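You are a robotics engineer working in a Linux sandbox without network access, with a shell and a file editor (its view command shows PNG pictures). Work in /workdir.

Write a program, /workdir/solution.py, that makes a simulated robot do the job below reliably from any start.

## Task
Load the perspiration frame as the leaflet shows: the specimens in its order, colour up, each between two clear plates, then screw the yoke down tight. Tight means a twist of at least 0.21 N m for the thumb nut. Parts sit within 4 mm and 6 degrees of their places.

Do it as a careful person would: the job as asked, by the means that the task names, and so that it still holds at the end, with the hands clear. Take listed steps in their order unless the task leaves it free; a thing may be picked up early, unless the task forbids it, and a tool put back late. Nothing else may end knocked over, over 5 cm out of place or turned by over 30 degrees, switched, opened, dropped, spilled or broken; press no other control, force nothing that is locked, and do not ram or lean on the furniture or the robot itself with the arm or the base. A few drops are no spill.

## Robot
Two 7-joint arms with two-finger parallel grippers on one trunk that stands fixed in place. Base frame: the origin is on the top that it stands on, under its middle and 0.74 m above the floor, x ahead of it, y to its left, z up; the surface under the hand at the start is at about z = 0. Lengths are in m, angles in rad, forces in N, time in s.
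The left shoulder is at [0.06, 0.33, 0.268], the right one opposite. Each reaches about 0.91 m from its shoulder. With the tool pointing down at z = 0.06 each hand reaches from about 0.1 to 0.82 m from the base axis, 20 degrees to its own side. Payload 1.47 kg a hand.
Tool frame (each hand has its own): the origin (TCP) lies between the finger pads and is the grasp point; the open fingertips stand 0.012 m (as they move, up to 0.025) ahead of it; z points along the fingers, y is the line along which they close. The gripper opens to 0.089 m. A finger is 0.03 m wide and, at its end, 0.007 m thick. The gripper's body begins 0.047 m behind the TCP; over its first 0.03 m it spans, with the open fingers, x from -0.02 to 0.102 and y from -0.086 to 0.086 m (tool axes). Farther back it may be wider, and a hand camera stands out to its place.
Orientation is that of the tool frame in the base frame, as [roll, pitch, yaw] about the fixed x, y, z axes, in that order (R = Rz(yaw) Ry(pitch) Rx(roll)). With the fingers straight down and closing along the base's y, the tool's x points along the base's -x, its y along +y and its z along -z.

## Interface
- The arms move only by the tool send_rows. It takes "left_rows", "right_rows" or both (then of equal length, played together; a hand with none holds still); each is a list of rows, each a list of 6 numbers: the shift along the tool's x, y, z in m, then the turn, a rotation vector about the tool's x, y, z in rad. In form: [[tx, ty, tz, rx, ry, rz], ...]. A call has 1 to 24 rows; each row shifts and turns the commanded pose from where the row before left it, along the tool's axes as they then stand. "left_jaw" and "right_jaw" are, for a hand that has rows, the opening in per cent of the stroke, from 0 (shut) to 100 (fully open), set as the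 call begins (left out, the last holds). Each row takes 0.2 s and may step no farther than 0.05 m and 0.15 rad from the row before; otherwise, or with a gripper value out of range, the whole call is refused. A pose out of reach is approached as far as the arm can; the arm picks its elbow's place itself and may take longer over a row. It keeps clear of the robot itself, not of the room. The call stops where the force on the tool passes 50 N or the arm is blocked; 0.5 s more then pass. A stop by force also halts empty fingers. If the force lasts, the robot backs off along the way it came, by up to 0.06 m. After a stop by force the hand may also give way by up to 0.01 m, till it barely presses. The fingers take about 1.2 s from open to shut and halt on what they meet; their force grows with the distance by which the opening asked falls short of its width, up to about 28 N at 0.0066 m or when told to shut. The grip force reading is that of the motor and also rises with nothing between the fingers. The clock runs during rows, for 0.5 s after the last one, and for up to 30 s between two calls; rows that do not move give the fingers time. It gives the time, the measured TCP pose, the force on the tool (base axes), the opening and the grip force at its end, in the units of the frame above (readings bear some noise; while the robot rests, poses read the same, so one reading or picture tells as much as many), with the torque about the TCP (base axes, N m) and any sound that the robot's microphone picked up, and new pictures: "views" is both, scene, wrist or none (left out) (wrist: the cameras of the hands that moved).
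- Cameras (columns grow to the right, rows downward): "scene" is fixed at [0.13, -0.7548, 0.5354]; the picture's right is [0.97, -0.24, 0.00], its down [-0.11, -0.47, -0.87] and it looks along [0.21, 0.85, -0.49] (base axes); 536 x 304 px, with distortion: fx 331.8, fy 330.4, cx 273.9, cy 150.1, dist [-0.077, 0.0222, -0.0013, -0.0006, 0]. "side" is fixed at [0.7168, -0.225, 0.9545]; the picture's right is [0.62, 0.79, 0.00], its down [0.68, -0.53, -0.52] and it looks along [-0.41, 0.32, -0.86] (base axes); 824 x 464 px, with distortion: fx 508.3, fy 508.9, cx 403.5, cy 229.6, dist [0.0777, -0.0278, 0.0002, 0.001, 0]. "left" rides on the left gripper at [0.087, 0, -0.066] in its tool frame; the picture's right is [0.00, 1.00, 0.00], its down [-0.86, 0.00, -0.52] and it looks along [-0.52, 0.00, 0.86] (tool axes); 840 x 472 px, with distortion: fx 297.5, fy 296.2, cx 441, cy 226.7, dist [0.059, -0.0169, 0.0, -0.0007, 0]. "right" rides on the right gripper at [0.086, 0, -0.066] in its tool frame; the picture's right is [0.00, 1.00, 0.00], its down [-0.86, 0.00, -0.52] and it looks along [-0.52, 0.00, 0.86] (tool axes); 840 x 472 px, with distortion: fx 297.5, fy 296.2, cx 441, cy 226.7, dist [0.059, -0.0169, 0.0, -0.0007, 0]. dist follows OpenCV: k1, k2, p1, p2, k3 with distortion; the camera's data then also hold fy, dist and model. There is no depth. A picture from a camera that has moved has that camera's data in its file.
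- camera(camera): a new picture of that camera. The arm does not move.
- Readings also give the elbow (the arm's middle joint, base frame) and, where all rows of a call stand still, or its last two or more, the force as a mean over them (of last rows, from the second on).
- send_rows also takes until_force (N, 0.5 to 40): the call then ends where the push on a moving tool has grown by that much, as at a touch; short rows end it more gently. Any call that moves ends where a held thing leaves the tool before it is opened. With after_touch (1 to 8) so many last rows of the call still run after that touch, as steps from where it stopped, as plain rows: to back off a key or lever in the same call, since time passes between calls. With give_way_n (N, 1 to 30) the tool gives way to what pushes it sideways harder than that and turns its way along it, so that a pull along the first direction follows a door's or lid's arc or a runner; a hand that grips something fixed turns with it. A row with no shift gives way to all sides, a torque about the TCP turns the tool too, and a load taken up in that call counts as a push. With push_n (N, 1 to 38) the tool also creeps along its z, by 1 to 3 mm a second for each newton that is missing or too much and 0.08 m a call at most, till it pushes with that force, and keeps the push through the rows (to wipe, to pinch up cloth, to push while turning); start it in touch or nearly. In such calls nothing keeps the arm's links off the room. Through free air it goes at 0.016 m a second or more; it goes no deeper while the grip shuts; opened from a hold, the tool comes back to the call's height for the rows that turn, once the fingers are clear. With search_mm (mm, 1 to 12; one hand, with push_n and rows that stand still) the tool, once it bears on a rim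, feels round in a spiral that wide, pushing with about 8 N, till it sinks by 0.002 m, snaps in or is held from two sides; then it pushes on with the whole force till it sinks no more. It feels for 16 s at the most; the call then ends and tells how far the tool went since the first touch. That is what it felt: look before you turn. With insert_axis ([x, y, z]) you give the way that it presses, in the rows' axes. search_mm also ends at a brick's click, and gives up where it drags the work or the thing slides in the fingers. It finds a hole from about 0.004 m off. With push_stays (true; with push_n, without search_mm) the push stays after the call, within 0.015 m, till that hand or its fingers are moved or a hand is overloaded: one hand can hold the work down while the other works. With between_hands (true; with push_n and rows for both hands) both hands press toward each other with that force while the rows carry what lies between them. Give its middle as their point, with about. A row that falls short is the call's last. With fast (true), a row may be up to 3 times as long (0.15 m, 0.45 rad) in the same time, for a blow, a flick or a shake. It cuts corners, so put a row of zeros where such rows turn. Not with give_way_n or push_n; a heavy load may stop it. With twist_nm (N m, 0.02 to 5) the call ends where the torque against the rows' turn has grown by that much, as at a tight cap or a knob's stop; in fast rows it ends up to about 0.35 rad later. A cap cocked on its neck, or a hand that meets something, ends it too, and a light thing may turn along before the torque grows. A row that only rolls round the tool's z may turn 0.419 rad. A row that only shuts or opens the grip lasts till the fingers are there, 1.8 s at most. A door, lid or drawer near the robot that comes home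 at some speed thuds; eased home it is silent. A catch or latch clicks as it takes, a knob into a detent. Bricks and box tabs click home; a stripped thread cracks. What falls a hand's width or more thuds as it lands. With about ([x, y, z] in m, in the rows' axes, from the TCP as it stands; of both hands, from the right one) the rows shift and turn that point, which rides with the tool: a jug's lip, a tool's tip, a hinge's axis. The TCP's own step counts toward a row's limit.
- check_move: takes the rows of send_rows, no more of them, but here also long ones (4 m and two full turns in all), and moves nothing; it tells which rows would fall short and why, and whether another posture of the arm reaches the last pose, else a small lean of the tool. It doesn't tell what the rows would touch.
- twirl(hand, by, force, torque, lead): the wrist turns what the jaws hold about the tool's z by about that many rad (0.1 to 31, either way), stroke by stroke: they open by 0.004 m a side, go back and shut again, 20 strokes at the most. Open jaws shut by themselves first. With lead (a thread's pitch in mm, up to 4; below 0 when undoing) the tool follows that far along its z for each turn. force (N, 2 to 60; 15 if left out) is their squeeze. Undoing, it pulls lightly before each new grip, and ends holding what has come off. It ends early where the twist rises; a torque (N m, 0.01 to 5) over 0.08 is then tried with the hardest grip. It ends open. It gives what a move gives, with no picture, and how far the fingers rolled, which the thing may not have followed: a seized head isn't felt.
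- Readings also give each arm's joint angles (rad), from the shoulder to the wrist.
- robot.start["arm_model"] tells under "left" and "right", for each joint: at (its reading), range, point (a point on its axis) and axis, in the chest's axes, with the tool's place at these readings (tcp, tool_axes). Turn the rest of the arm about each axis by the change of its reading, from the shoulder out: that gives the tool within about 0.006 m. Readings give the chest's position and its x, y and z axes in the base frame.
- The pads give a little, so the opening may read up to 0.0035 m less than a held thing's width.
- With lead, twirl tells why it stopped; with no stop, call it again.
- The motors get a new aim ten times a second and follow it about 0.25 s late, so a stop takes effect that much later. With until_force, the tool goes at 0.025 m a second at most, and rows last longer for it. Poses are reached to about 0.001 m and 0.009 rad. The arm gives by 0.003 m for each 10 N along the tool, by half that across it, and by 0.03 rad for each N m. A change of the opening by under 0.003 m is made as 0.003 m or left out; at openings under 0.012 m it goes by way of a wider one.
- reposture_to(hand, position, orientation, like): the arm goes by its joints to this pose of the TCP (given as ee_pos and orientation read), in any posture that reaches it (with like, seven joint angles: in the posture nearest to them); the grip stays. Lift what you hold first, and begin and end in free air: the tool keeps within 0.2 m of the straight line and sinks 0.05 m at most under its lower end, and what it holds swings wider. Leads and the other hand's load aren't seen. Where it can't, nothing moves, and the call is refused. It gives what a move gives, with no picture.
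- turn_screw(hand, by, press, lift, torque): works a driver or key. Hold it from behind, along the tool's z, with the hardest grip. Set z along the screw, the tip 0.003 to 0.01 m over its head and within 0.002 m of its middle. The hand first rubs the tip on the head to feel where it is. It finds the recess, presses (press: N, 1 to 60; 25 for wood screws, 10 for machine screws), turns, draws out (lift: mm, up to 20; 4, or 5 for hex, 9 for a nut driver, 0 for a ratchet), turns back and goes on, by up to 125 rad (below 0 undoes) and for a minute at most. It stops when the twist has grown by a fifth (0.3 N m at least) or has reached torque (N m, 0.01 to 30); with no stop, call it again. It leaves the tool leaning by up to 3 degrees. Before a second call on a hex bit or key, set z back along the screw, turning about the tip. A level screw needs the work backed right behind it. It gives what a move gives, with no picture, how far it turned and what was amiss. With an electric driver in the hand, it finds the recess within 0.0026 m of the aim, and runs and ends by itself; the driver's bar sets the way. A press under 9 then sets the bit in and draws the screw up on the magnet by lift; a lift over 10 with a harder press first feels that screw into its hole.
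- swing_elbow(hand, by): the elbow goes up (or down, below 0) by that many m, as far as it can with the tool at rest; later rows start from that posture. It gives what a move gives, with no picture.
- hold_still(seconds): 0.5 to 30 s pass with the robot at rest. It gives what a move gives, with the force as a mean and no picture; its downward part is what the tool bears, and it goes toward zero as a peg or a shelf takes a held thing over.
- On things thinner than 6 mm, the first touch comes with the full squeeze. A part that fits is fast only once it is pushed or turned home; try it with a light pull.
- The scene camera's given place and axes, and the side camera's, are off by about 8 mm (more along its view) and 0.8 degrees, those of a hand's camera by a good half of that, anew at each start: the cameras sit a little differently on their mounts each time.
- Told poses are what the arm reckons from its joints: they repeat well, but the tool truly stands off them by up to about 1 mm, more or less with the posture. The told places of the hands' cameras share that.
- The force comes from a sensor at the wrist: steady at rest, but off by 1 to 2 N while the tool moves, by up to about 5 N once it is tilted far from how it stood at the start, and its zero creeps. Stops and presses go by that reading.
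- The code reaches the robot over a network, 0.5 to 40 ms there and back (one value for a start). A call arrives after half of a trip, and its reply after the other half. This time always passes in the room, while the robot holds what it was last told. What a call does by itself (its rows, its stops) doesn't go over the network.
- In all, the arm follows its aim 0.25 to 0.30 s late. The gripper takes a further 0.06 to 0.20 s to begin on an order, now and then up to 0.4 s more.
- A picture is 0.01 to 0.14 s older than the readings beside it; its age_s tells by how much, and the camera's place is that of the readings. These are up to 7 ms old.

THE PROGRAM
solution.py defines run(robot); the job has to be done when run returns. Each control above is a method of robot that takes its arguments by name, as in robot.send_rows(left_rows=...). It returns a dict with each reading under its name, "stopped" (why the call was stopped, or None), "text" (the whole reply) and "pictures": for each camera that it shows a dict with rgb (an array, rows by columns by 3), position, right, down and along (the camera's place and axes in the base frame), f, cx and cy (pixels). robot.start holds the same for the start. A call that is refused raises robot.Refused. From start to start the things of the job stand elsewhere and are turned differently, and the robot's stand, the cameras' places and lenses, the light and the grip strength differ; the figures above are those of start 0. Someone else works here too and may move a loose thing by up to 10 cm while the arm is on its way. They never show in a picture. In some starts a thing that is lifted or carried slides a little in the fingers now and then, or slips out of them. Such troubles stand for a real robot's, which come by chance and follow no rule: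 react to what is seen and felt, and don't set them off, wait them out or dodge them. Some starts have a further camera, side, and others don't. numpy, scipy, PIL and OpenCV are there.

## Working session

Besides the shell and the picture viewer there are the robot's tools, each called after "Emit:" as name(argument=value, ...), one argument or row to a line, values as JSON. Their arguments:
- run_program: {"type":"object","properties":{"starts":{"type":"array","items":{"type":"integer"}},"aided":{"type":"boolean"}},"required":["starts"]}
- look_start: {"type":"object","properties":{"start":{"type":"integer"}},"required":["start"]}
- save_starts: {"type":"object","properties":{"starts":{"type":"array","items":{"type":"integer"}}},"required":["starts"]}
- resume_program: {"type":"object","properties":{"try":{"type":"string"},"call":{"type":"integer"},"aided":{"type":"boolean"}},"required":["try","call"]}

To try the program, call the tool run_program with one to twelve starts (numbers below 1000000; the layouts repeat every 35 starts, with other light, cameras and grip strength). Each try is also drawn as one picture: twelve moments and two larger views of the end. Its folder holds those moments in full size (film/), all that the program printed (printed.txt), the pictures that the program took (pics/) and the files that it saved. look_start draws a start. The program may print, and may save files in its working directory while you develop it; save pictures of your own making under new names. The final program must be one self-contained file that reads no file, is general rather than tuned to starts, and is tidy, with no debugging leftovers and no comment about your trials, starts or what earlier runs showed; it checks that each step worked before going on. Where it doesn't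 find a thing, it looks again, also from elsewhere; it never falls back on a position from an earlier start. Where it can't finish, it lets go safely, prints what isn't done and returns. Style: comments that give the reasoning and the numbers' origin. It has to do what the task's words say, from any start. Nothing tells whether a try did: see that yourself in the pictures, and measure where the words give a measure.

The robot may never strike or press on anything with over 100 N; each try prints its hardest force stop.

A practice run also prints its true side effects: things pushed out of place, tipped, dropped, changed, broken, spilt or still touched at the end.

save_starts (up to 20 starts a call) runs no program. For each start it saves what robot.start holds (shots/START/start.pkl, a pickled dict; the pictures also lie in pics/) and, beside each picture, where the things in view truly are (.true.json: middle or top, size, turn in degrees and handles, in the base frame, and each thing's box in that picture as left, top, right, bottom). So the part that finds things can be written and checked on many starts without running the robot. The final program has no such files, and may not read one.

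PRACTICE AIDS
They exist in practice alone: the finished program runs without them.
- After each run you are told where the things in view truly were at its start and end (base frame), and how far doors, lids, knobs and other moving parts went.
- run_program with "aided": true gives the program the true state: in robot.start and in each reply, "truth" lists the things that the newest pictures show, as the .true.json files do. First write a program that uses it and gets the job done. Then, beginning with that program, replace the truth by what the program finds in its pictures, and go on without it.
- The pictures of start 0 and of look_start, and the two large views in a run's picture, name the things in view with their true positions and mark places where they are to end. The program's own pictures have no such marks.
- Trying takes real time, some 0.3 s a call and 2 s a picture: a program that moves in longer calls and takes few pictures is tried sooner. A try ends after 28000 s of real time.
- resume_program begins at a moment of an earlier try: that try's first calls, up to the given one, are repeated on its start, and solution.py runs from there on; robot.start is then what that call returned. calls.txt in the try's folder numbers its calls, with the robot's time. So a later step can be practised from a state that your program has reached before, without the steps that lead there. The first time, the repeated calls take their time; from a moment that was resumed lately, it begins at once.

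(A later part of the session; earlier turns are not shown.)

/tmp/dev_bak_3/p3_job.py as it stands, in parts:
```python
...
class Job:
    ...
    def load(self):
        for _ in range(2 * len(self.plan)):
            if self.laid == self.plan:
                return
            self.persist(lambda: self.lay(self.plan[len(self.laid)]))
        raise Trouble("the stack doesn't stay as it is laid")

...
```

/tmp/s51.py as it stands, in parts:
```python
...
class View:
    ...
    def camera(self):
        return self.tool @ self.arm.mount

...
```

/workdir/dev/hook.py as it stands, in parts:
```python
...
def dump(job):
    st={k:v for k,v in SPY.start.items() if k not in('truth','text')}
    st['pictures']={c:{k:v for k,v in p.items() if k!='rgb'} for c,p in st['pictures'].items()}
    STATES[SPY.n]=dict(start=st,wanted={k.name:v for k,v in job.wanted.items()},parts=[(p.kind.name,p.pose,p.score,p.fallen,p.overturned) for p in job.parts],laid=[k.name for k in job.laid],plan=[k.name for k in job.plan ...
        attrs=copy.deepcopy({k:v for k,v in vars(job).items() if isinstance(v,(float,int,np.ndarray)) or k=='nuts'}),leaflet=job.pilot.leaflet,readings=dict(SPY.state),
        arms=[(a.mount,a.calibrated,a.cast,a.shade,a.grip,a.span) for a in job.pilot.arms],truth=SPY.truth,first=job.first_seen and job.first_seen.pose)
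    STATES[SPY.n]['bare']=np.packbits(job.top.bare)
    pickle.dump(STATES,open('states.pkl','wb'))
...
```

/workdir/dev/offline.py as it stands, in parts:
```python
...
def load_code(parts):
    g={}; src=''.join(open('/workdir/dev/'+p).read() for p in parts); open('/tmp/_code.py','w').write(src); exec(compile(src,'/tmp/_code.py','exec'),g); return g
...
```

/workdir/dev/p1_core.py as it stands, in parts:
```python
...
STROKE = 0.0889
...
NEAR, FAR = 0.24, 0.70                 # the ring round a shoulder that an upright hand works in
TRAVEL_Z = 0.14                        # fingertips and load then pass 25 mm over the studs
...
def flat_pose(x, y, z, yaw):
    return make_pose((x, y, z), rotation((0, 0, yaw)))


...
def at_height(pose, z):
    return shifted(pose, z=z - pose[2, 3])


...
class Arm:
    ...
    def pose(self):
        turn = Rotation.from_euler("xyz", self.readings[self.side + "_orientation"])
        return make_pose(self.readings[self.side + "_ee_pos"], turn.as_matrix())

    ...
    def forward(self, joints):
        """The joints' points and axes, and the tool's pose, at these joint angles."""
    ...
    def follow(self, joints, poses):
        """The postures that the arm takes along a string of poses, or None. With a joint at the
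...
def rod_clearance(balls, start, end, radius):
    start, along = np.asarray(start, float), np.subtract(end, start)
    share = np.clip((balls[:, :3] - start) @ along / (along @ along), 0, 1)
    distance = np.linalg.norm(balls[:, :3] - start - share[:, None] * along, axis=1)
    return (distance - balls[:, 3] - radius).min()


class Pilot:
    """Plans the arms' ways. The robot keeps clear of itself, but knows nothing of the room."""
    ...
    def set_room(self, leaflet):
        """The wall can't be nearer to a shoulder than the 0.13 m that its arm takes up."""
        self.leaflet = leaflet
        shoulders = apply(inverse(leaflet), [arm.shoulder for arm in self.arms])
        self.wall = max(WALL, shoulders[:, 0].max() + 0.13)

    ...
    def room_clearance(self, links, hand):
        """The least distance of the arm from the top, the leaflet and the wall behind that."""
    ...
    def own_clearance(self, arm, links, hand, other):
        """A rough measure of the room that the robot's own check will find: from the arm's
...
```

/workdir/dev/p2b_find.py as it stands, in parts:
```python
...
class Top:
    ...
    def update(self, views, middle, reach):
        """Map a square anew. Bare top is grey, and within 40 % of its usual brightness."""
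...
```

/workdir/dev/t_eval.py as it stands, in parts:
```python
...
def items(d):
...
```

View /workdir/view/m226.png

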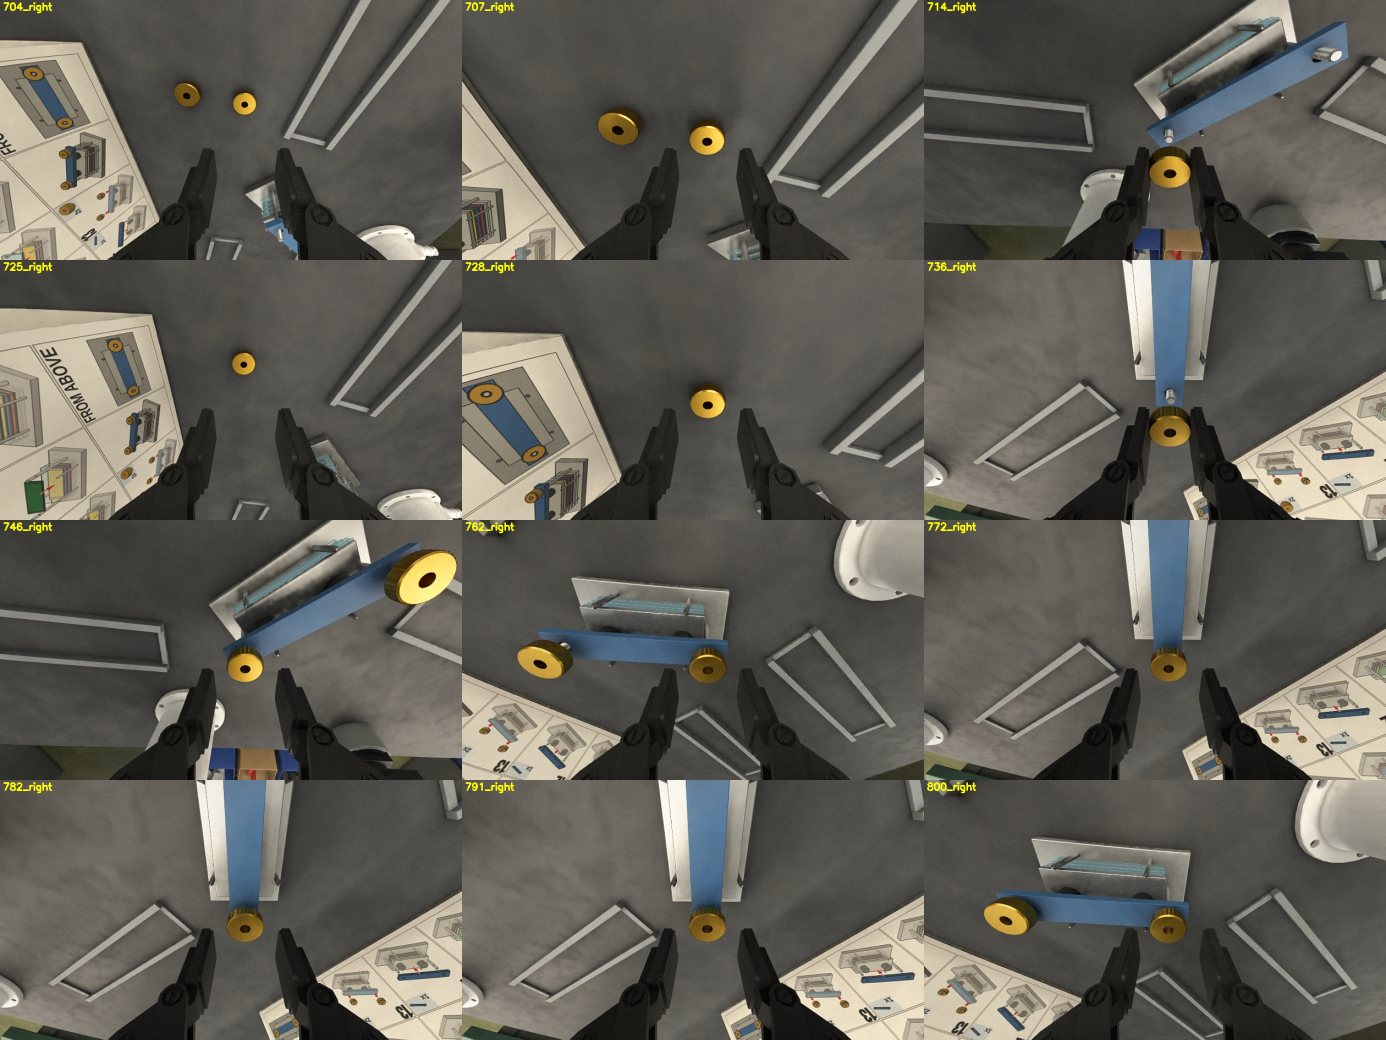

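```bash
cd /workdir && cp solution.py /tmp/final_v2.py && rm -rf /tmp/dev_bak_12 && cp -r dev /tmp/dev_bak_12 && sed -n '/^class Arm/,/^class Pilot/p' dev/p1_core.py; ls dev; cat dev/build.sh; ls runs/065_start226/film; cat runs/065_start226/pics/835_right.json | head -c 600
```

```text
class Arm:
    def __init__(self, robot, readings, side):
        self.robot, self.readings, self.side = robot, readings, side
        self.outward = 1 if side == "left" else -1
        model = robot.start["arm_model"][side]
        chest = make_pose(robot.start["chest position"], np.array(robot.start["chest axes"]).T)
        self.points = apply(chest, model["point"])
        self.axes = np.array(model["axis"]) @ chest[:3, :3].T
        self.axes /= np.linalg.norm(self.axes, axis=1, keepdims=True)
        self.zero = np.array(model["at"])
        self.tool = chest @ make_pose(model["tcp"], np.array(model["tool_axes"]).T)
        self.low, self.high = np.array(model["range"]).T
        self.low[3] = 0.45          # with a straighter elbow the arm is slow, and falls short
        self.shoulder = self.points[0]
        picture = robot.start["pictures"][side]
        axes = np.array([picture[name] for name in ("right", "down", "along")]).T
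        camera = make_pose(picture["position"], Rotation.from_matrix(axes).as_matrix())
        self.mount = inverse(self.pose) @ camera     # as told; calibrating corrects it
        self.calibrated = False
        self.cast = np.zeros(3)                      # the camera's tint on the grey top
        self.shade = None                            # and how bright that is to it
        self.load = None                             # the kind of part in the fingers,
        self.grip = None                             # its pose in the tool's axes,
        self.span = None                             # and how wide it is between them
        self.target = self.pose                      # where the next rows will start from

    @property
    def pose(self):
        turn = Rotation.from_euler("xyz", self.readings[self.side + "_orientation"])
        return make_pose(self.readings[self.side + "_ee_pos"], turn.as_matrix())

    @property
    def joints(self):
        return np.array(self.readings[self.side + "_joint angles"])

    @property
    def gap(self):
        return self.readings[self.side + "_finger_gap"]

    @property
    def force(self):
        return np.array(self.readings[self.side + "_ft_force"])

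    @property
    def torque(self):
        return np.array(self.readings[self.side + "_torque"])

    def polar(self, point):
        """Distance and bearing of a point from the shoulder's upright axis."""
        x, y = point[:2] - self.shoulder[:2]
        return np.hypot(x, y), np.arctan2(y, x)

    def around(self, radius, bearing):
        return self.shoulder[:2] + radius * direction(bearing)

    def over(self, pose, z):
        """A pose at a height over another. It is drawn in where the wrist can't be that far
        out, and keeps off the other arm's shoulder, which overhangs its column."""
        radius, bearing = self.polar(apply(pose, (0, 0, -0.25)))
        apart = pose[:2, 3] - self.shoulder[:2] * (1, -1)
        aside = np.clip((NEAR - 0.01) / np.linalg.norm(apart) - 1, 0, 0.25) * apart
        return at_height(shifted(pose, *(aside + min(0, FAR - 0.01 - radius) * direction(bearing))), z)

    def with_eye_at(self, eye, yaw, lean):
        """The pose of the hand that has its camera at a place."""
        tool = hand_pose(0, 0, 0, yaw, lean)
        return shifted(tool, *(eye - (tool @ self.mount)[:3, 3]))

    def forward(self, joints):
        """The joints' points and axes, and the tool's pose, at these joint angles."""
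        turn, shift = np.eye(3), np.zeros(3)
        points, axes = np.empty((7, 3)), np.empty((7, 3))
        for i, angle in enumerate(joints - self.zero):
            points[i], axes[i] = turn @ self.points[i] + shift, turn @ self.axes[i]
            turn = turn @ rotation(self.axes[i] * angle)
            shift = points[i] - turn @ self.points[i]
        return points, axes, make_pose(shift, turn) @ self.tool

    def solve(self, pose, joints, rounds=12, locked=None):
        """Joint angles near the given ones that reach the pose (damped least squares), or None.
        One joint may be locked."""
        joints, free = np.array(joints, float), np.arange(7) != locked
        for _ in range(rounds):
            points, axes, tool = self.forward(joints)
            miss = np.r_[pose[:3, 3] - tool[:3, 3],
                         0.3 * rotation_vector(pose[:3, :3] @ tool[:3, :3].T)]
            if np.linalg.norm(miss) < 0.001:
                return joints
            jacobian = np.vstack([np.cross(axes, tool[:3, 3] - points).T, 0.3 * axes.T]) * free
            step = jacobian.T @ np.linalg.solve(jacobian @ jacobian.T + 1e-4 * np.eye(6), miss)
            joints += step / max(1.0, np.abs(step).max() / 0.4)
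        return None

    def follow(self, joints, poses):
        """The postures that the arm takes along a string of poses, or None. With a joint at the
        end of its range the robot may stand still or throw its elbow about, so that won't do."""
        postures, least = [], min(0.04, self.slack(joints) - 0.005)
        for pose in subdivide(self.forward(joints)[2], poses, 0.04, 0.3):
            joints = self.solve(pose, joints)
            if joints is None or self.slack(joints) < least:
                return None
            postures.append(joints)
        return postures

    def slack(self, joints):
        """How far the joint nearest to an end of its range is from it."""
        return min((joints - self.low).min(), (self.high - joints).min())

    def postures(self, pose):
        """Postures that reach a pose, told apart by the forearm's roll: with the elbow upright,
        or swung to either side."""
        radius, bearing = self.polar(pose[:3, 3])
        stretch = np.interp(radius, (0.2, 0.7), (0.0, 1.0))
        seeds = [(-0.5 * roll, 1.8 * stretch - 0.6, roll, 2.8 - 2.2 * stretch, roll, 0.9, 0.0)
                 for roll in (0.0, 0.4, -0.4, 0.9, -0.9)]
        found = []
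        for seed in np.array(seeds):
            seed[0] -= self.outward * bearing
            points, axes, tool = self.forward(seed)
            seed[6] = wrap(heading(pose) - heading(tool)) * np.sign(axes[6, 2])
            joints = self.solve(pose, seed, rounds=30, locked=4)
            if joints is None:
                continue
            joints[[0, 2, 6]] = wrap(joints[[0, 2, 6]])
            if self.slack(joints) > 0.05 and all(np.abs(joints - f).max() > 0.1 for f in found):
                found.append(joints)
        return found

    def through(self, poses):
        """Strings of postures along the poses, spreading from the one nearest to the column,
        where the choice is narrowest."""
        first = int(np.argmin([self.polar(p[:3, 3])[0] + 0.1 * p[2, 3] for p in poses]))
        for joints in self.postures(poses[first]):
            back, on = self.follow(joints, poses[first::-1]), self.follow(joints, poses[first:])
            if back and on:
                yield back[::-1] + on

    def balls(self, joints, gap):
        """Balls that cover the links, and those that cover the hand."""
        points, axes, tool = self.forward(joints)
        elbow, wrist, flange = points[3], points[4], points[6]
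        forearm = wrist - 0.26 * axes[4] * np.sign(axes[4] @ (wrist - elbow))
        chain = [((self.shoulder + points[2]) / 2, 0.07), (points[2], 0.07), (elbow, 0.085),
                 (forearm, 0.06), ((2 * forearm + wrist) / 3, 0.055),
                 ((forearm + 2 * wrist) / 3, 0.055), (wrist, 0.07),
                 (flange - 0.08 * tool[:3, 2], 0.05), (flange, 0.045)]
        return np.array([np.r_[p, r] for p, r in chain]), hand_balls(tool, gap, self.load)

    def call(self, control, **arguments):
        """Give an order, keep its readings and return why it stopped, if it did."""
        reply = getattr(self.robot, control)(**arguments)
        self.readings.update(reply)
        if reply["stopped"] or control != "send_rows" or "push_n" in arguments:
            self.target = self.pose
        if self.load and "left the tool" in (reply["stopped"] or ""):
            raise Dropped(f"the {self.load.name} has slipped out of the fingers")
        return reply["stopped"]

    def send(self, rows, gap=None, **options):
        if gap is not None:
            options[self.side + "_jaw"] = float(np.clip(100 * gap / STROKE, 0, 100))
        for first in range(0, len(rows), MAX_ROWS):
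            options[self.side + "_rows"] = rows[first:first + MAX_ROWS]
            stopped = self.call("send_rows", **options)
            if stopped:
                return stopped
        return None

    def move(self, poses, step=ROW_STEP, **options):
        """Go straight from pose to pose. The arm follows 0.3 s late and pictures are up to
        0.14 s old, so two still rows end the move."""
        start = self.target
        rows = as_rows(start, subdivide(start, poses, step, ROW_TURN))
        guess = self.follow(self.joints, poses); q0 = self.joints  #DBG
        stopped = self.send(rows + [STILL] * 2, **options)
        if guess and not stopped and np.linalg.norm(self.forward(guess[-1])[0][3] - self.forward(self.joints)[0][3]) > 0.04: log('  IK', self.side, len(rows), q0, guess[-1], self.joints)  #DBG
        if not stopped:
            # Rows go on from the commanded pose, round which the joints stick by half a
            # millimetre. Over short moves the readings are averaged to know that pose.
            miss = inverse(poses[-1]) @ self.pose
            miss = np.r_[miss[:3, 3], rotation_vector(miss[:3, :3])]
            way = np.linalg.norm(self.pose[:3, 3] - start[:3, 3]) + 10 * np.linalg.norm(miss[:3])
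            self.target = poses[-1] @ nudge(min(1, 0.15 + way / 0.04) * miss)
            if np.linalg.norm(miss[:3]) > 0.007:        # more than it gives under a touch
                raise NoWay(f"the {self.side} hand falls short")
        return stopped

    def feel_down(self, goal, step, up=(0, 0, 1)):
        """Go down to a pose, or until something is touched; returns whether it was. The force
        reads up to 2 N off in motion, so a touch counts when a second try gets no farther."""
        height = lambda: (self.pose - goal)[:3, 3] @ up
        for _ in range(5):
            before = height()
            line = [shifted(goal, *np.multiply(up, max(before - 0.0005, 0))), goal]
            if not self.move(line, step=step, until_force=3.5):
                return False
            if height() > before - 0.0006:
                break
        return True

    def set_gap(self, gap):
        return self.send([STILL], gap=gap)

    def holds(self):
        """The pads give a little, so the opening may read 3.5 mm under a part's width."""
        return self.gap > self.span - 0.0045

    def twirl(self, angle, torque):
        """Screw on what is between the fingers. Returns whether the twist rose to torque. A weak
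        squeeze would let them slide round a tight nut unawares, so it grows with the torque."""
        stopped = self.call("twirl", hand=self.side, by=float(angle), lead=1000 * PITCH,
                            torque=torque, force=float(np.clip(300 * torque, 15, 60)))
        return "torque asked" in (stopped or "")

    def swing_to(self, joints):
        """Go to a posture by the joints. The robot refuses a swing that takes the tool 0.2 m off
        the straight line, so a wide one is made in parts."""
        change = np.abs(joints - self.joints)
        parts = int(change.max() > 0.03) + int(change[:6].max() / 0.9)
        for posture in np.linspace(self.joints, joints, parts + 1)[1:]:
            pose = self.forward(posture)[2]
            angles = Rotation.from_matrix(pose[:3, :3]).as_euler("xyz")
            stopped = self.call("reposture_to", hand=self.side, position=pose[:3, 3].tolist(),
                                orientation=angles.tolist(), like=posture.tolist())
            if stopped:
                raise Trouble(stopped)

    def accepts(self, poses):
        """Whether the robot's own check finds the whole way in reach and clear of itself."""
        rows = as_rows(self.pose, poses)
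        reply = self.robot.check_move(**{self.side + "_rows": rows})
        return "fall short" not in reply["text"]


# ----------------------------------------------------------------------------------------------
# Finding ways that keep clear of the room
# ----------------------------------------------------------------------------------------------
def rod_clearance(balls, start, end, radius):
    start, along = np.asarray(start, float), np.subtract(end, start)
    share = np.clip((balls[:, :3] - start) @ along / (along @ along), 0, 1)
    distance = np.linalg.norm(balls[:, :3] - start - share[:, None] * along, axis=1)
    return (distance - balls[:, 3] - radius).min()


class Pilot:
_resume.py
build.sh
ex1.py
ex2.py
ex3.py
ex4.py
ex5.py
ex6.py
ex7.py
final.sh
geo.py
geo1.py
geo2.py
geo3.py
hook.py
lib0.py
m_nut.py
m_probe.py
m_tow.py
m_turn.py
main_dev.py
main_final.py
offline.py
p1_core.py
p2a_view.py
p2b_find.py
p2c_fit.py
p2d_fallen.py
p3_job.py
r1.py
r2.py
r3.py
r4.py
r5.py
r6.py
r7.py
r8.py
r9.py
r9.tpl
r_foot.py
r_nook.py
r_two.py
resume.py
t_bare.py
t_bare2.py
t_bundle.py
t_cal.py
t_eval.py
t_far.py
t_find.py
t_fit.py
t_fit2.py
t_force.py
t_frame.py
t_ik.py
t_ik2.py
t_insp.py
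t_lay.py
t_leaf.py
t_loc0.py
t_map.py
t_near.py
t_nut.py
t_plan.py
t_prof.py
t_prof2.py
t_room.py
t_show.py
t_sim.py
t_state.py
t_v.py
cd /workdir/dev; cat p1_core.py p2a_view.py p2b_find.py p2c_fit.py p2d_fallen.py p3_job.py hook.py ${1:-main_dev.py} > ../solution.py; python3 ../tools/lint.py; python3 -m py_compile ../solution.py
00_0s.png
01_58s.png
02_109s.png
03_178s.png
04_284s.png
05_435s.png
06_708s.png
07_876s.png
08_1152s.png
09_1442s.png
10_1794s.png
11_2181s.png
{"position": [0.2264, 0.1642, 0.2004], "right": [-0.9362, 0.3514, -0.0001], "down": [0.3008, 0.8016, 0.5167], "along": [0.1817, 0.4838, -0.8561], "f": 297.5, "cx": 441.0, "cy": 226.7, "fy": 296.2, "dist": [0.059, -0.0169, 0.0, -0.0007, 0], "model": "radial", "age_s": 0.11}
```

```bash
cd /workdir && cat > solution.py <<'E'
import pickle
def run(robot):
    s={k:v for k,v in robot.start.items() if k!='pictures'}
    print({k:v for k,v in s.items() if 'joint' in k or 'ee_pos' in k or 'elbow' in k or 'orient' in k})
    s['pictures']={c:robot.camera(camera=c)['pictures'][c] for c in ('left','right')}
    pickle.dump(s,open('s779.pkl','wb'))
E
cat dev/hook.py | head -90; cat dev/offline.py | head -40
```

```text
# ---- development logging
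import pickle, time, builtins
def say(*a):
    with open('log.txt','a') as f: builtins.print(*a,file=f)
class Spy:
    def __init__(s, robot):
        s.r=robot; s.start=robot.start; s.Refused=robot.Refused; s.log=[]; s.tag=''; s.n=0; s.troubles=0; s.inject=None; s.trace=open('trace.txt','w'); s.count={}; s.truth=robot.start.get('truth'); s.state={}
        s.note(robot.start)
        global SPY; SPY=s
    def note(s,rep):
        if rep.get('truth'): s.truth=rep['truth']
        s.state.update({k:v for k,v in rep.items() if k not in('pictures','arm_model','text','truth')})
        for cam,p in rep.get('pictures',{}).items():
            k=s.count[cam]=s.count.get(cam,-1)+1
            s.log.append(dict({a:b for a,b in p.items() if a!='rgb'},cam=cam,k=k,n=s.n,tag=s.tag,state=dict(s.state),truth=rep.get('truth')))
    def __getattr__(s,name):
        def f(**k):
            s.n+=1
            if name=='camera':
                import sys; f=sys._getframe(2); s.tag=f.f_code.co_name
            rep=s.inject(s,name,k) if s.inject else None
            try:
                if rep is None: rep=getattr(s.r,name)(**k)
            except s.Refused as e: s.n-=1; say('  [%d] NOTE REFUSED'%s.n,name,e,np.round(k.get('like',[]),2)); raise
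            s.note(rep)
            h=k.get('hand') or ('left' if 'left_rows' in k else 'right' if 'right_rows' in k else None)
            if h and name!='check_move': builtins.print(s.n,name[:4],h[0],len(k.get(h+'_rows',[])),{a:b for a,b in k.items() if 'rows' not in a and a not in('hand','position','orientation','like')},'t%.1f'%rep['t'],(1000*np.array(rep[h+'_ee_pos'])).round(1),np.array(rep[h+'_ft_force']),'gap %.1f'%(1000*rep[h+'_finger_gap']),np.array(rep[h+'_joint angles']),(rep['stopped'] or '')[:40],file=s.trace,flush=True)
            if rep['stopped'] and 'as much as was asked' not in rep['stopped']: say('  [%d] %s stopped: %s'%(s.n,name,rep['stopped'].split(';')[0]))
            elif rep['stopped'] and VERBOSE: h='left' if 'left_rows' in k else 'right'; say('  [%d] touch z=%.1f'%(s.n,1000*rep[h+'_ee_pos'][2]),rep[h+'_ft_force'],rep[h+'_torque'],rep['stopped'][:22])
            if name=='reposture_to' and np.abs(np.subtract(k['like'],rep[k['hand']+'_joint angles'])).max()>0.05: say('  [%d] reposture'%s.n,k['hand'],np.round(k['like'],2),rep[k['hand']+'_joint angles'])
            if name=='check_move' and 'short' in rep['text']: say('  [%d] check:'%s.n,rep['text'].split('(row')[-1][:75])
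            for l in rep['text'].split('\n'):
                if any(w in l.split(':')[0] for w in('sound','hear','micro')): say('  [%d]'%s.n,l)
            return rep
        return f
    def save(s): pickle.dump(s.log,open('log.pkl','wb'))

np.set_printoptions(precision=2,suppress=True,linewidth=200)
SPY=None; VERBOSE=False
NM={'frame':'frame base','clear plate':'acrylic plate','pressure plate':'pressure plate','yoke':'yoke bar','thumb nut':'thumb nut'}
def six(p): return np.r_[p[:3,3]*1000,np.degrees(rotation_vector(p[:3,:3]))].round(1)
def log(*a,truth=None,view=None):
    x=[]
    if truth and SPY and SPY.truth:
        k,p=truth; c=[t for t in SPY.truth if t['name']==NM.get(k.name,'webbing specimen')]
        if c:
            t=min(c,key=lambda t:np.linalg.norm(np.array(t['centre'])-p[:3,3])); d=apply(inverse(p),t['centre'])*1000
            x=['| true',d[:2].round(1),'foot %.1f'%(t['foot_top_z'][0]*1000-p[2,3]*1000),'yaw %.1f'%np.degrees(wrap(2*(np.radians(t['yaw'])-heading(p)))/2),'tilt',t['tilt']]
    say('[%d]'%(SPY.n if SPY else 0),*a,*x)

STATES={}
def dump(job):
    st={k:v for k,v in SPY.start.items() if k not in('truth','text')}
    st['pictures']={c:{k:v for k,v in p.items() if k!='rgb'} for c,p in st['pictures'].items()}
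    STATES[SPY.n]=dict(start=st,wanted={k.name:v for k,v in job.wanted.items()},parts=[(p.kind.name,p.pose,p.score,p.fallen,p.overturned) for p in job.parts],laid=[k.name for k in job.laid],plan=[k.name for k in job.plan],loads=[a.load and a.load.name for a in job.pilot.arms],
        attrs=copy.deepcopy({k:v for k,v in vars(job).items() if isinstance(v,(float,int,np.ndarray)) or k=='nuts'}),leaflet=job.pilot.leaflet,readings=dict(SPY.state),
        arms=[(a.mount,a.calibrated,a.cast,a.shade,a.grip,a.span) for a in job.pilot.arms],truth=SPY.truth,first=job.first_seen and job.first_seen.pose)
    STATES[SPY.n]['bare']=np.packbits(job.top.bare)
    pickle.dump(STATES,open('states.pkl','wb'))
def restore(robot,S):
    K={k.name:k for k in KIT}; now=dict(robot.start); spy=Spy(robot); spy.start=S['start']; job=Job(spy)
    job.pilot.arms[0].readings.update(S['readings']); job.pilot.arms[0].readings.update(now)
    spy.state.update(S['readings'])
    job.wanted={K[k]:v for k,v in S['wanted'].items()}; job.parts=[Part(K[k],*r) for k,*r in S['parts']]
    job.laid=[K[k] for k in S['laid']]; job.plan=[K[k] for k in S['plan']]
    b=S['bare']; job.top.bare=np.unpackbits(b)[:567*567].reshape(567,567) if b.ndim==1 else cv2.resize((b>0).astype(np.uint8),(567,567),interpolation=0)
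    job.top.rooms=.003*cv2.distanceTransform(job.top.bare,cv2.DIST_L2,5)
    for a,l in zip(job.pilot.arms,S['loads']): a.load=K.get(l); a.target=a.pose
    vars(job).update(S['attrs']); job.first_seen=Part(FRAME,S.get('first',job.frame)); job.pilot.set_room(S['leaflet'])
    for a,r in zip(job.pilot.arms,S['arms']): a.mount,a.calibrated,a.cast,a.shade,a.grip,a.span=r
    return spy,job
def drive(robot,job,work=None):
    t=time.time()
    try: (work or job.work)(); print('DONE')
    except (Trouble,robot.Refused) as e: print('TROUBLE',e); dump(job)
    finally: robot.save(); print('real',round(time.time()-t))
    job.withdraw()
import sys,pickle,glob,json,os,numpy as np,cv2
sys.path.insert(0,'/workdir/tools')
from mont import mont
def load_code(parts):
    g={}; src=''.join(open('/workdir/dev/'+p).read() for p in parts); open('/tmp/_code.py','w').write(src); exec(compile(src,'/tmp/_code.py','exec'),g); return g
T=pickle.load(open('/workdir/tools/allt.pkl','rb'))
class Fake:
    def __init__(s,st): s.start=st
def start_views(g,s):
    st=pickle.load(open(f'/workdir/shots/{s}/start.pkl','rb')); r=Fake(st); rd=dict(st)
    return [g['View'](g['Arm'](r,rd,c),st['pictures'][c]) for c in('left','right')]
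def run_views(g,d,tag=None):
    L=pickle.load(open(d+'/log.pkl','rb')); st0=pickle.load(open('/workdir/shots/0/start.pkl','rb'))
    st=dict(L[0]['state']); st['arm_model']=st0['arm_model']; st['pictures']={l['cam']:l for l in L if l['k']==0}
    rd=dict(st); arms={c:g['Arm'](Fake(st),rd,c) for c in('left','right')}; out=[]
    for l in L:
        if l['cam'] not in arms or (tag and not l['tag'].startswith(tag)): continue
        fs=sorted(glob.glob(f"{d}/pics/*_{l['cam']}.png"),key=lambda f:int(f.split('/')[-1].split('_')[0])); rgb=cv2.imread(fs[l['k']])[...,::-1]
        rd.update(l['state']); v=g['View'](arms[l['cam']],dict(l,rgb=rgb)); v.meta=l; v.file=fs[l['k']]; out.append(v)
    return out
def bgr(v): return np.clip(np.exp(v.log)-12,0,255).astype(np.uint8)[...,::-1].copy()
```

Emit:
resume_program(
  try="065_start226",
  call=779,
)

```text
start 226: the program ran to its end; ended at 1517 s after 2 calls; force stops 0; side effects: none; picture: runs/066_start226/film.png
truly, at the start (base frame, m): frame base middle [0.294, 0.195, 0.045], turned -54.0 degrees; acrylic plate middle [0.209, 0.404, 0.015], turned -3.0 degrees; webbing specimen middle [0.232, -0.131, 0.013], turned -18.0 degrees; acrylic plate middle [0.213, 0.494, 0.015], turned -3.0 degrees; webbing specimen middle [0.277, 0.008, 0.013], turned -18.0 degrees; acrylic plate middle [0.218, 0.583, 0.015], turned -3.0 degrees; webbing specimen middle [0.21, -0.201, 0.013], turned -18.0 degrees; acrylic plate middle [0.454, 0.474, 0.015], turned -13.0 degrees; webbing specimen middle [0.255, -0.062, 0.013], turned -18.0 degrees; acrylic plate middle [0.474, 0.562, 0.015], turned -13.0 degrees; pressure plate middle [0.434, 0.386, 0.023], turned -13.0 degrees; yoke bar middle [0.096,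 -0.175, 0.004], turned -105.0 degrees; thumb nut middle [0.45, -0.04, 0.008], turned 113.0 degrees; thumb nut middle [0.38, -0.028, 0.008], turned -173.0 degrees; leaflet middle [0.654, 0.113, 0.133], turned -92.0 degrees; plate rest middle [0.454, 0.474, 0.006], turned -103.0 degrees
truly, at the end (base frame, m): frame base middle [0.293, 0.195, 0.045], turned -53.0 degrees; acrylic plate middle [0.294, 0.194, 0.046], turned -53.0 degrees; webbing specimen middle [0.293, 0.194, 0.02], turned 127.0 degrees; acrylic plate middle [0.295, 0.194, 0.039], turned -53.0 degrees; webbing specimen middle [0.293, 0.194, 0.028], turned -53.0 degrees; acrylic plate middle [0.294, 0.195, 0.031], turned 126.0 degrees; webbing specimen middle [0.293, 0.195, 0.035], turned 127.0 degrees; acrylic plate middle [0.292, 0.195, 0.024], turned -53.0 degrees; webbing specimen middle [0.292, 0.195, 0.042], turned -54.0 degrees; acrylic plate middle [0.294, 0.194, 0.016], turned -53.0 degrees; pressure plate middle [0.293, 0.195, 0.059], turned -53.0 degrees; yoke bar middle [0.292, 0.195, 0.074], turned -53.0 degrees; thumb nut middle [0.331, 0.145, 0.086], turned -125.0 degrees; thumb nut middle [0.256, 0.245, 0.086], turned -143.0 degrees; plate rest middle [0.213, 0.494, 0.006], turned -93.0 degrees; plate rest middle [0.454, 0.474, 0.006], turned -103.0 degrees
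{'left_ee_pos': [0.3459, 0.7765, 0.2793], 'left_orientation': [3.141, -0.002, -1.34], 'left_joint angles': [-0.602, 0.197, -0.445, 1.672, 0.089, 1.293, -2.405], 'left_elbow': [0.1331, 0.407, 0.546], 'right_ee_pos': [0.2572, 0.244, 0.1333], 'right_orientation': [-3.14, -0.003, 2.496], 'right_joint angles': [0.798, 0.623, 0.569, 1.553, -0.363, 1.072, -1.04], 'right_elbow': [0.1839, -0.1621, 0.48], "right joints allow a turn about the tool's z of": [4.538, -2.269]}
```

```bash
cd /workdir && cp /tmp/final_v2.py solution.py && ls runs/066_start226 && cat > dev/t_stuck.py <<'E'
from offline import *
g=load_code(['p1_core.py','p2a_view.py','p2b_find.py','p2c_fit.py','p2d_fallen.py','p3_job.py','hook.py']); globals().update({k:v for k,v in g.items() if not k.startswith('__')})
g['say']=print
import builtins
st0=pickle.load(open('/workdir/shots/0/start.pkl','rb'))
s=pickle.load(open('/workdir/runs/066_start226/s779.pkl','rb'))
print([k for k in s])
st=dict(st0); st.update(s)
class R(Fake):
    class Refused(Exception): pass
    def check_move(s,**k): return {'text':''}
P=Pilot(R(st)); L,A=P.arms
print(A.shoulder,L.shoulder, A.forward(A.joints)[2][:3,3], A.pose[:3,3])
# leaflet
yaw=np.radians(-92+90)
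P.set_room(flat_pose(0.654-0.1*np.cos(yaw),0.113-0.1*np.sin(yaw),0,yaw))
links,hand=A.balls(A.joints,0.045)
other=np.vstack(L.balls(L.joints,STROKE))
print('room',P.room_clearance(links,hand),'own',P.own_clearance(A,links,hand,other))
balls=np.vstack([links,hand]); sh=L.shoulder
print(rod_clearance(balls, np.r_[sh[:2], 0], sh, 0.07),rod_clearance(balls, sh, sh + (0, 0, 0.01), 0.145))
for z in (0.133,0.15,0.16,0.17,0.18,0.2,0.23):
    q=A.follow(A.joints,[at_height(A.pose,z)])[-1]; l,h=A.balls(q,0.045); print(z,P.own_clearance(A,l,h,other), P.own_clearance(A,*A.balls(q,STROKE),other))
print(TRAVEL_Z,NEAR)
E
cd dev && python3 t_stuck.py; grep -n "def hand_balls" -A22 p1_core.py
```

```text
calls.txt
film
film.png
pics
printed.txt
s779.pkl
solution.py
['stopped', 'text', 't', 'left_ee_pos', 'left_orientation', 'left_ft_force', 'left_mean force', 'left_torque', 'left_finger_gap', 'left_finger_force', 'left_joint angles', 'left_elbow', 'right_ee_pos', 'right_orientation', 'right_ft_force', 'right_mean force', 'right_torque', 'right_finger_gap', 'right_finger_force', 'right_joint angles', 'right_elbow', "right joints allow a turn about the tool's z of", 'chest position', 'chest axes', 'arm_model', 'pictures']
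[ 0.06 -0.33  0.27] [0.06 0.33 0.27] [0.26 0.24 0.13] [0.26 0.24 0.13]
room 0.2385599267992663 own -0.02342417667712407
0.03864521012509836 -0.02342417667712407
0.133 -0.02342417667712407 -0.02342417667712407
0.15 -0.02972301501177313 -0.02972301501177313
0.16 -0.032803567266136285 -0.032803567266136285
0.17 -0.03446940624239797 -0.03446940624239797
0.18 -0.0361952728105171 -0.0361952728105171
0.2 -0.03658219503235799 -0.03658219503235799
0.23 -0.034005086220758984 -0.034005086220758984
0.14 0.24
178:def hand_balls(tool, gap, load=None):
179-    """Balls (x, y, z, radius) that cover the hand with its camera, and the ends of a load."""
180-    balls = [(0, 0, -0.11, 0.05), (0, 0, -0.07, 0.035), (0.087, 0, -0.074, 0.024),
181-             (0.062, 0, -0.105, 0.022), (-0.052, 0, -0.09, 0.025)]
182-    for side in (1, -1):
183-        balls += [(0, side * (gap / 2 + 0.006), 0.004, 0.017),
184-                  (0, side * (gap / 2 + 0.014), -0.03, 0.022),
185-                  (0, side * (gap / 2 + 0.016), -0.06, 0.026)]
186-        if load:
187-            balls.append((side * (load.length - load.width) / 2, 0, 0.02, load.width / 2))
188-    balls = np.array(balls)
189-    return np.c_[apply(tool, balls[:, :3]), balls[:, 3]]
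190-
191-
192-# ----------------------------------------------------------------------------------------------
193-# One arm: its readings, its kinematics and its plain moves
194-# ----------------------------------------------------------------------------------------------
195-class Arm:
196-    def __init__(self, robot, readings, side):
197-        self.robot, self.readings, self.side = robot, readings, side
198-        self.outward = 1 if side == "left" else -1
199-        model = robot.start["arm_model"][side]
200-        chest = make_pose(robot.start["chest position"], np.array(robot.start["chest axes"]).T)
```

View /workdir/runs/065_start231/film.png

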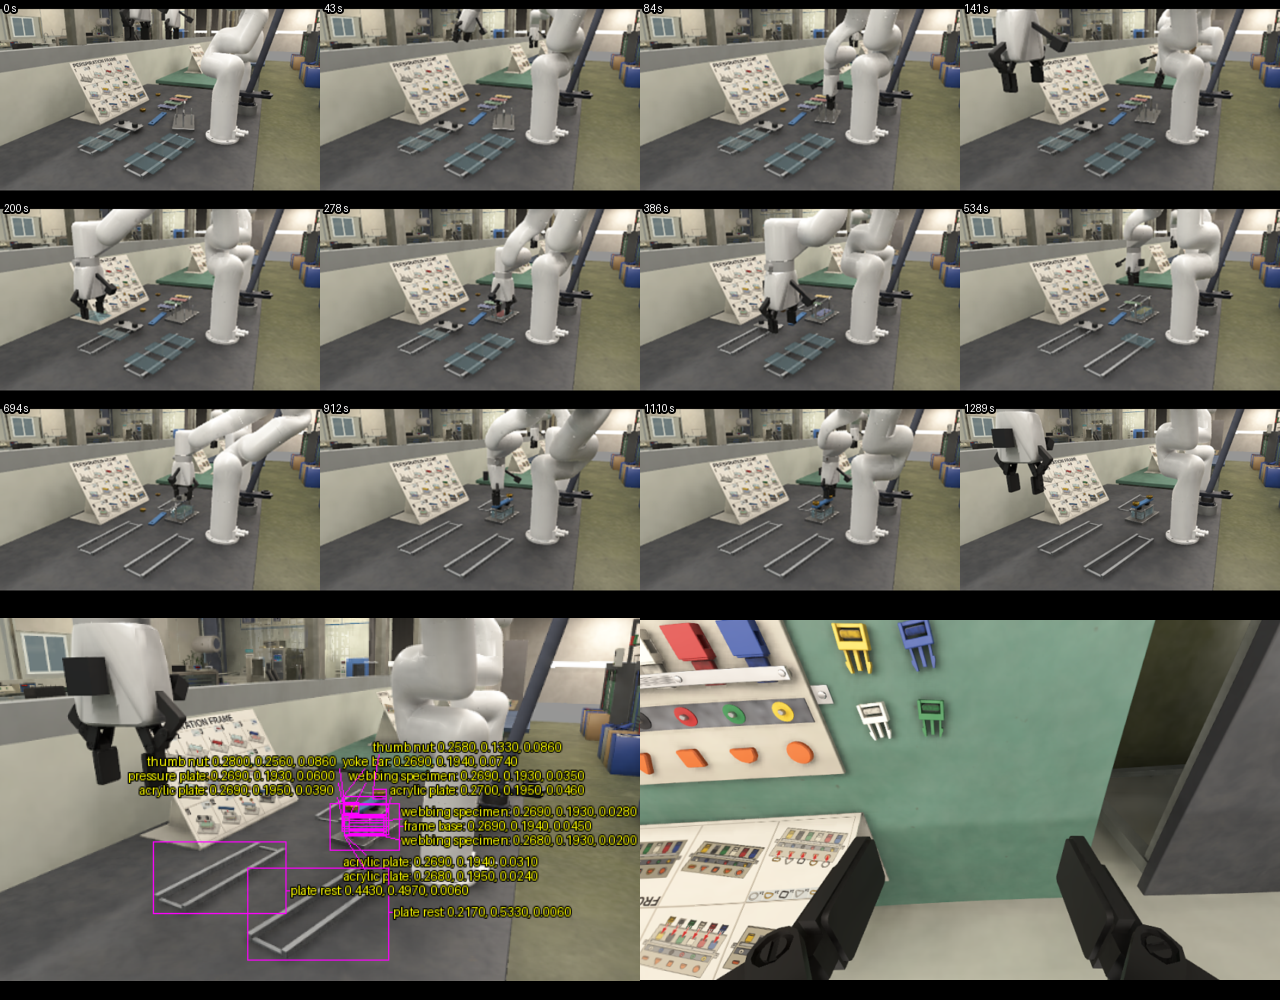

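```bash
cd /workdir && ls runs/065_start231/film; cat runs/065_start231/printed.txt; head -3 runs/065_start231/calls.txt; awk 'NF>4' runs/065_start231/calls.txt | head; grep -n "arm.move(\|arm.send(\|\.feel_down(\|set_gap(\|\.twirl(" dev/p3_job.py; sed -n '781,793p;915,1074p' dev/p3_job.py
```

```text
00_0s.png
01_43s.png
02_84s.png
03_141s.png
04_200s.png
05_278s.png
06_386s.png
07_534s.png
08_694s.png
09_912s.png
10_1110s.png
11_1289s.png
1 1.2 s send_rows
2 2.7 s reposture_to
3 2.7 s camera
354:        arm.feel_down(shifted(tool, z=0.012), 0.004)
355:        arm.feel_down(shifted(tool, z=0.001), 0.001)
408:            arm.move(way, step=0.005, until_force=12)
414:        arm.set_gap(kind.width + SPARE_GAP)
426:            arm.feel_down(at_height(arm.pose, fingertip(arm.span)), 0.004)
430:            arm.set_gap(arm.gap + SPARE_GAP)
541:        touched = arm.feel_down(tool, 0.004, up)
545:            touched = touched or arm.feel_down(drawn_back(tool, -closing - 0.002 * (not amid)),
547:            arm.move([drawn_back(arm.target, closing - 0.0005 * touched)])
554:            arm.set_gap(arm.span - SQUEEZE)
605:        arm.feel_down(tool, 0.004, -tool[:3, 2])
607:        arm.set_gap(0)
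641:                hindered = arm.move(way[:2], until_force=12)
704:        arm.feel_down(tool, 0.002)
708:        arm.set_gap(kind.width + 2 * SPARE_GAP)
759:        arm.feel_down(shifted(turns[0], z=-0.004), 0.002)
760:        arm.move([drawn_back(arm.target, fingertip(kind.width) - fingertip(gap) - 0.0005)])
765:            arm.set_gap(kind.width - SQUEEZE)
771:                arm.feel_down(stand, 0.002)
773:            arm.set_gap(gap + SPARE_GAP * (kind is not NUT))
786:        if arm.feel_down(shifted(tool, z=-0.006), 0.002):
790:            arm.send([STILL] * 6 + as_rows(arm.pose, way) + [STILL], push_n=push,
891:            arm.feel_down(tool, 0.002)
896:                arm.move([push, push, back], until_force=8)
971:        if not arm.feel_down(tool, 0.005):
972:            arm.set_gap(0)
976:                arm.send(as_rows(arm.pose, line), until_force=40)
982:            arm.set_gap(gap)
1056:            stopped = arm.move([tool()], until_force=12)
1156:            if arm.feel_down(shifted(tool, z=-LEAD_IN - 0.004), 0.0012):
1158:                    arm.send([STILL] * 10, **way)
1172:        bears = arm.twirl(angle, torque)
1178:            arm.set_gap(NUT.width + SPARE_GAP)
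1200:            if not arm.feel_down(pinch(Part(NUT, pose), 0), 0.004):
    def drag(self, arm, tool, goal):
        """Press the fingertips on a part with 4 N, which takes a second, and take it along. A
        leaning hand's sensor reads up to 5 N off, so what it reads in free air is added."""
        self.pilot.run(arm, [shifted(tool, z=0.018)])
        push = float(np.clip(4 + arm.force[2], 1, 12))
        if arm.feel_down(shifted(tool, z=-0.006), 0.002):
            ahead = (goal - tool)[:3, 3]        # hand and pads give by 1.5 mm
            goal = shifted(goal, *0.0015 * ahead / np.linalg.norm(ahead))
            way = between(arm.pose, at_height(goal, arm.pose[2, 3]), 0.004, 0.04)
            arm.send([STILL] * 6 + as_rows(arm.pose, way) + [STILL], push_n=push,
                     insert_axis=(-tool[2, :3]).tolist())
        log('    dragged', six(inverse(goal) @ arm.pose), arm.force)  #DBG

    def hemmed_in(self, frame):
        """By how much the frame is too close to a column for an upright hand to work in it."""
        places = apply(frame, [(0, 0, 0), (STUD_X, 0, 0), (-STUD_X, 0, 0)])
        return max(need - arm.polar(place)[0] for arm in self.pilot.arms
                   for place, need in zip(places, (NEAR + 0.01, NEAR - 0.01, NEAR - 0.01)))

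    def towed(self, x, way):
        """The frame's poses, at every centimetre, as it trails behind the stud at x."""
        stud, yaw = apply(self.frame, (x, 0, 0))[:2], heading(self.frame)
        while True:
            stud = stud + 0.01 * direction(way)
            yaw += np.sign(x) * np.sin(way - yaw) * 0.01 / TRAIL
            yield flat_pose(*(stud - x * direction(yaw)), 0, yaw)

    def tows(self):
        """Straight pulls (stud, direction, length) that slide the frame over bare top to where
        it is less hemmed in, the best first. What was seen of the frame itself spoils the map
        of the top round where it was found."""
        box = corners(FRAME.length, FRAME.width, 0, 0)[[0, 2, 6, 4, 0]]
        outline = np.vstack([np.linspace(a, b, 9) for a, b in zip(box, box[1:])])
        ranked = []
        for x, way in itertools.product((STUD_X, -STUD_X), np.arange(0, 2 * np.pi, 0.13)):
            room, best = 0.04, (10 * self.hemmed_in(self.frame), 0)
            for length, pose in zip(np.arange(0.01, 0.2, 0.01), self.towed(x, way)):
                points = apply(pose, outline)
                room = self.top.room(points[~self.first_seen.covers(points, 0.025)]).min(initial=room)
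                if room < 0.01:
                    break
                best = min(best, (10 * max(0, self.hemmed_in(pose)) + length + 4 * (0.04 - room),
                                  length))
            if best[1]:
                ranked.append((best[0], x, way, best[1]))
        return [tow for _, *tow in sorted(ranked)]

    def make_room(self):
        """Slide the frame away from a column. It is wider than the gripper opens, so it is towed
        by a stud, which takes some 20 N. The pads face the way of the pull, and hold the stud
        as low as the gripper's body lets them."""
        gap = 0.008 + 2 * SPARE_GAP
        for (x, way, length), arm in itertools.product(self.tows(), self.pilot.arms):
            pull = np.r_[length * direction(way), 0]
            tools = [hand_pose(*apply(self.frame, (x, 0, 0))[:2], 0.051, way + turn)
                     for turn in (np.pi / 2, -np.pi / 2)]
            ways = [[at_height(tool, TRAVEL_Z), tool, shifted(tool, *pull),
                     at_height(shifted(tool, *pull), TRAVEL_Z)] for tool in tools]
            if arm.polar(tools[0][:3, 3])[0] > 0.2 and self.pilot.in_reach(arm, ways, gap):
                if not arm.calibrated:
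                    self.calibrate(arm)
                with contextlib.suppress(NoWay):
                    tool = tools[self.go(arm, ways, gap)]
                    break
        else:
            return
        self.check_frame(self.look(arm))
        tool = make_pose(apply(at_height(self.frame, tool[2, 3]), (x, 0, 0)), tool[:3, :3])
        self.pilot.run(arm, [at_height(tool, STUD_TOP + 0.035)])
        if not arm.feel_down(tool, 0.005):
            arm.set_gap(0)
            log('  NOTE frame gap', arm.gap, arm.force, x, np.degrees(wrap(way - heading(self.frame))), length)  #DBG
            if arm.gap > 0.004:
                line = between(arm.pose, shifted(arm.pose, *pull), 0.005, ROW_TURN)
                arm.send(as_rows(arm.pose, line), until_force=40)
                arm.target = arm.pose       # it lags under the pull
            log('  NOTE frame moved', arm.gap, arm.force, six(inverse(tool) @ arm.pose))  #DBG
            poses = self.towed(x, way)
            for _ in range(round(np.linalg.norm((arm.pose - tool)[:2, 3]) / 0.01)):
                self.frame = next(poses)
            arm.set_gap(gap)
        self.lift(arm)
        self.find_frame()
        log('  NOTE hemmed', self.hemmed_in(self.frame))  #DBG

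    # ---- setting down

    def measure_load(self, view):
        """Measure a part in the fingers, and hide it from the view. Edges behind it can pass
        for its own, so it is taken to have slid only if that fits clearly better."""
        arm, kind = view.arm, view.arm.load
        turn = 0 if kind is NUT else 0.01
        pose, support = measure(view, kind, view.tool @ arm.grip, (.003, 0, 0, 0, 0, 0),
                                (0, .001, .0007, .005, .005, turn))
        slid, better = measure(view, kind, view.tool @ arm.grip, (.012, 0, .004, 0, 20 * turn, 0),
                               (0, .002, 0, .01, .02, 2 * turn))
        log('  aim', round(support, 2), six(inverse(view.tool @ arm.grip) @ pose), round(better, 2), six(inverse(view.tool @ arm.grip) @ slid), truth=(kind, slid if better > support + 0.15 else pose))  #DBG
        if better > support + 0.15:
            pose, support = slid, better
        view.hide(apply(pose, corners(kind.length + 0.004, kind.width + 0.004, 0,
                                      kind.thickness + 0.002)))
        if support > 0.8 * SURE:
            arm.grip = inverse(view.tool) @ pose

    def over_frame(self, arm, x):
        """Carry a part over its place. It and the frame are measured in one picture there, so
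        that what is left of the camera's error cancels. Returns its seat, in the frame's axes."""
        nut = arm.load is NUT
        seats = [flat_pose(x, 0, STUD_TOP if nut else self.stack, turn)
                 for turn in (nut_turns(x) if nut else (0, np.pi))]
        # With the hand off the middle, the frame's end would be out of the picture.
        centred = shifted(arm.grip, x=-arm.grip[0, 3])
        ways = [[self.frame @ at_height(seat, STUD_TOP + (0.02 if nut else 0.012)) @ inverse(centred),
                 self.frame @ seat @ inverse(arm.grip)] for seat in seats]
        seat = seats[self.go_to_turn(arm, ways) if nut else self.go(arm, ways)]
        if not arm.holds():
            raise Dropped(f"the {arm.load.name} is no longer in the fingers")
        view = self.look(arm)
        self.measure_load(view)
        # From over a stud, little of the frame shows. A nut that misses does no harm, though.
        if not (self.check_frame(view) or self.confirmed or nut):
            raise Trouble("the frame isn't where it was")
        return seat

    def ease_down(self, arm, seat, rims):
        """Lower a held part onto its seat; returns whether it got there. Past the rims (the
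        tops of studs and pins) it goes in steps of 1.2 mm, which build up 4 N at the most, and
        the force is read at rest, where it is good to 0.3 N. The posts' tapered tips push the
        part the way it has to go. Arm and camera together may err by 4 mm in height."""
        line, z, floor, stopped = seat, STUD_TOP + 0.004, seat[2, 3], None
        tool = lambda: self.frame @ at_height(line, z) @ inverse(arm.grip)
        self.pilot.run(arm, [tool()], step=0.01)
        rest = arm.force, arm.torque
        for _ in range(70):
            ahead = [z - rim - 0.002 for rim in (*rims, floor + 0.002) if z > rim - 0.005]
            step = np.clip(min(ahead, default=0), 0.0012, 0.006)
            push, twist = ((self.frame @ seat)[:3, :3].T @ (now - then)
                           for now, then in zip((arm.force, arm.torque), rest))
            aside = np.array([push[0], push[1], twist[2] / STUD_X])
            size, borne = np.linalg.norm(aside), push[2] > 1.5 or bool(stopped)
            if size > 1 or borne: log('    z %.1f' % (1000 * z), push, twist, six(inverse(seat) @ line)[[0, 1, 5]])  #DBG
            if borne and z < floor + 0.005 and (size < push[2] or stopped or z < floor - 0.002):
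                return True
            if size > max(1.0, 0.5 * push[2]):
                shift = 0.0005 * aside / size
                line = line @ flat_pose(*shift[:2], 0, shift[2] / STUD_X)
                z -= 0 if borne or size > 2.5 else 0.0012
            elif borne:         # square on top of a post; the torque tells on which side
                away = (np.sign(twist[1]), 0) if z > PIN_TOP + 0.005 else (0, -np.sign(twist[0]))
                line, z = line @ make_pose((*0.0008 * np.array(away), 0)), z + 0.0024
            else:
                z -= step
            if z < floor - 0.007 or np.linalg.norm((line - seat)[:2, 3]) > 0.0035:
                break
            stopped = arm.move([tool()], until_force=12)
        log('  NOTE not seated', z - floor, six(inverse(seat) @ line))  #DBG
        return False

    def seat(self, arm):
        """Set a held part on the stack, and let go."""
        kind = arm.load
        rims = [] if kind in SPECIMENS else [STUD_TOP] if kind is YOKE else [STUD_TOP, PIN_TOP]
        for _ in range(3):
            seat = self.over_frame(arm, 0)
            if self.ease_down(arm, seat, rims):
                log('  lowered', six(inverse(self.frame @ seat) @ arm.pose @ arm.grip))  #DBG
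                self.let_go(arm, kind)
                return
            self.lift(arm)
        raise Blocked(f"the {kind.name} doesn't go into the frame")

    # ---- checking and mending
```

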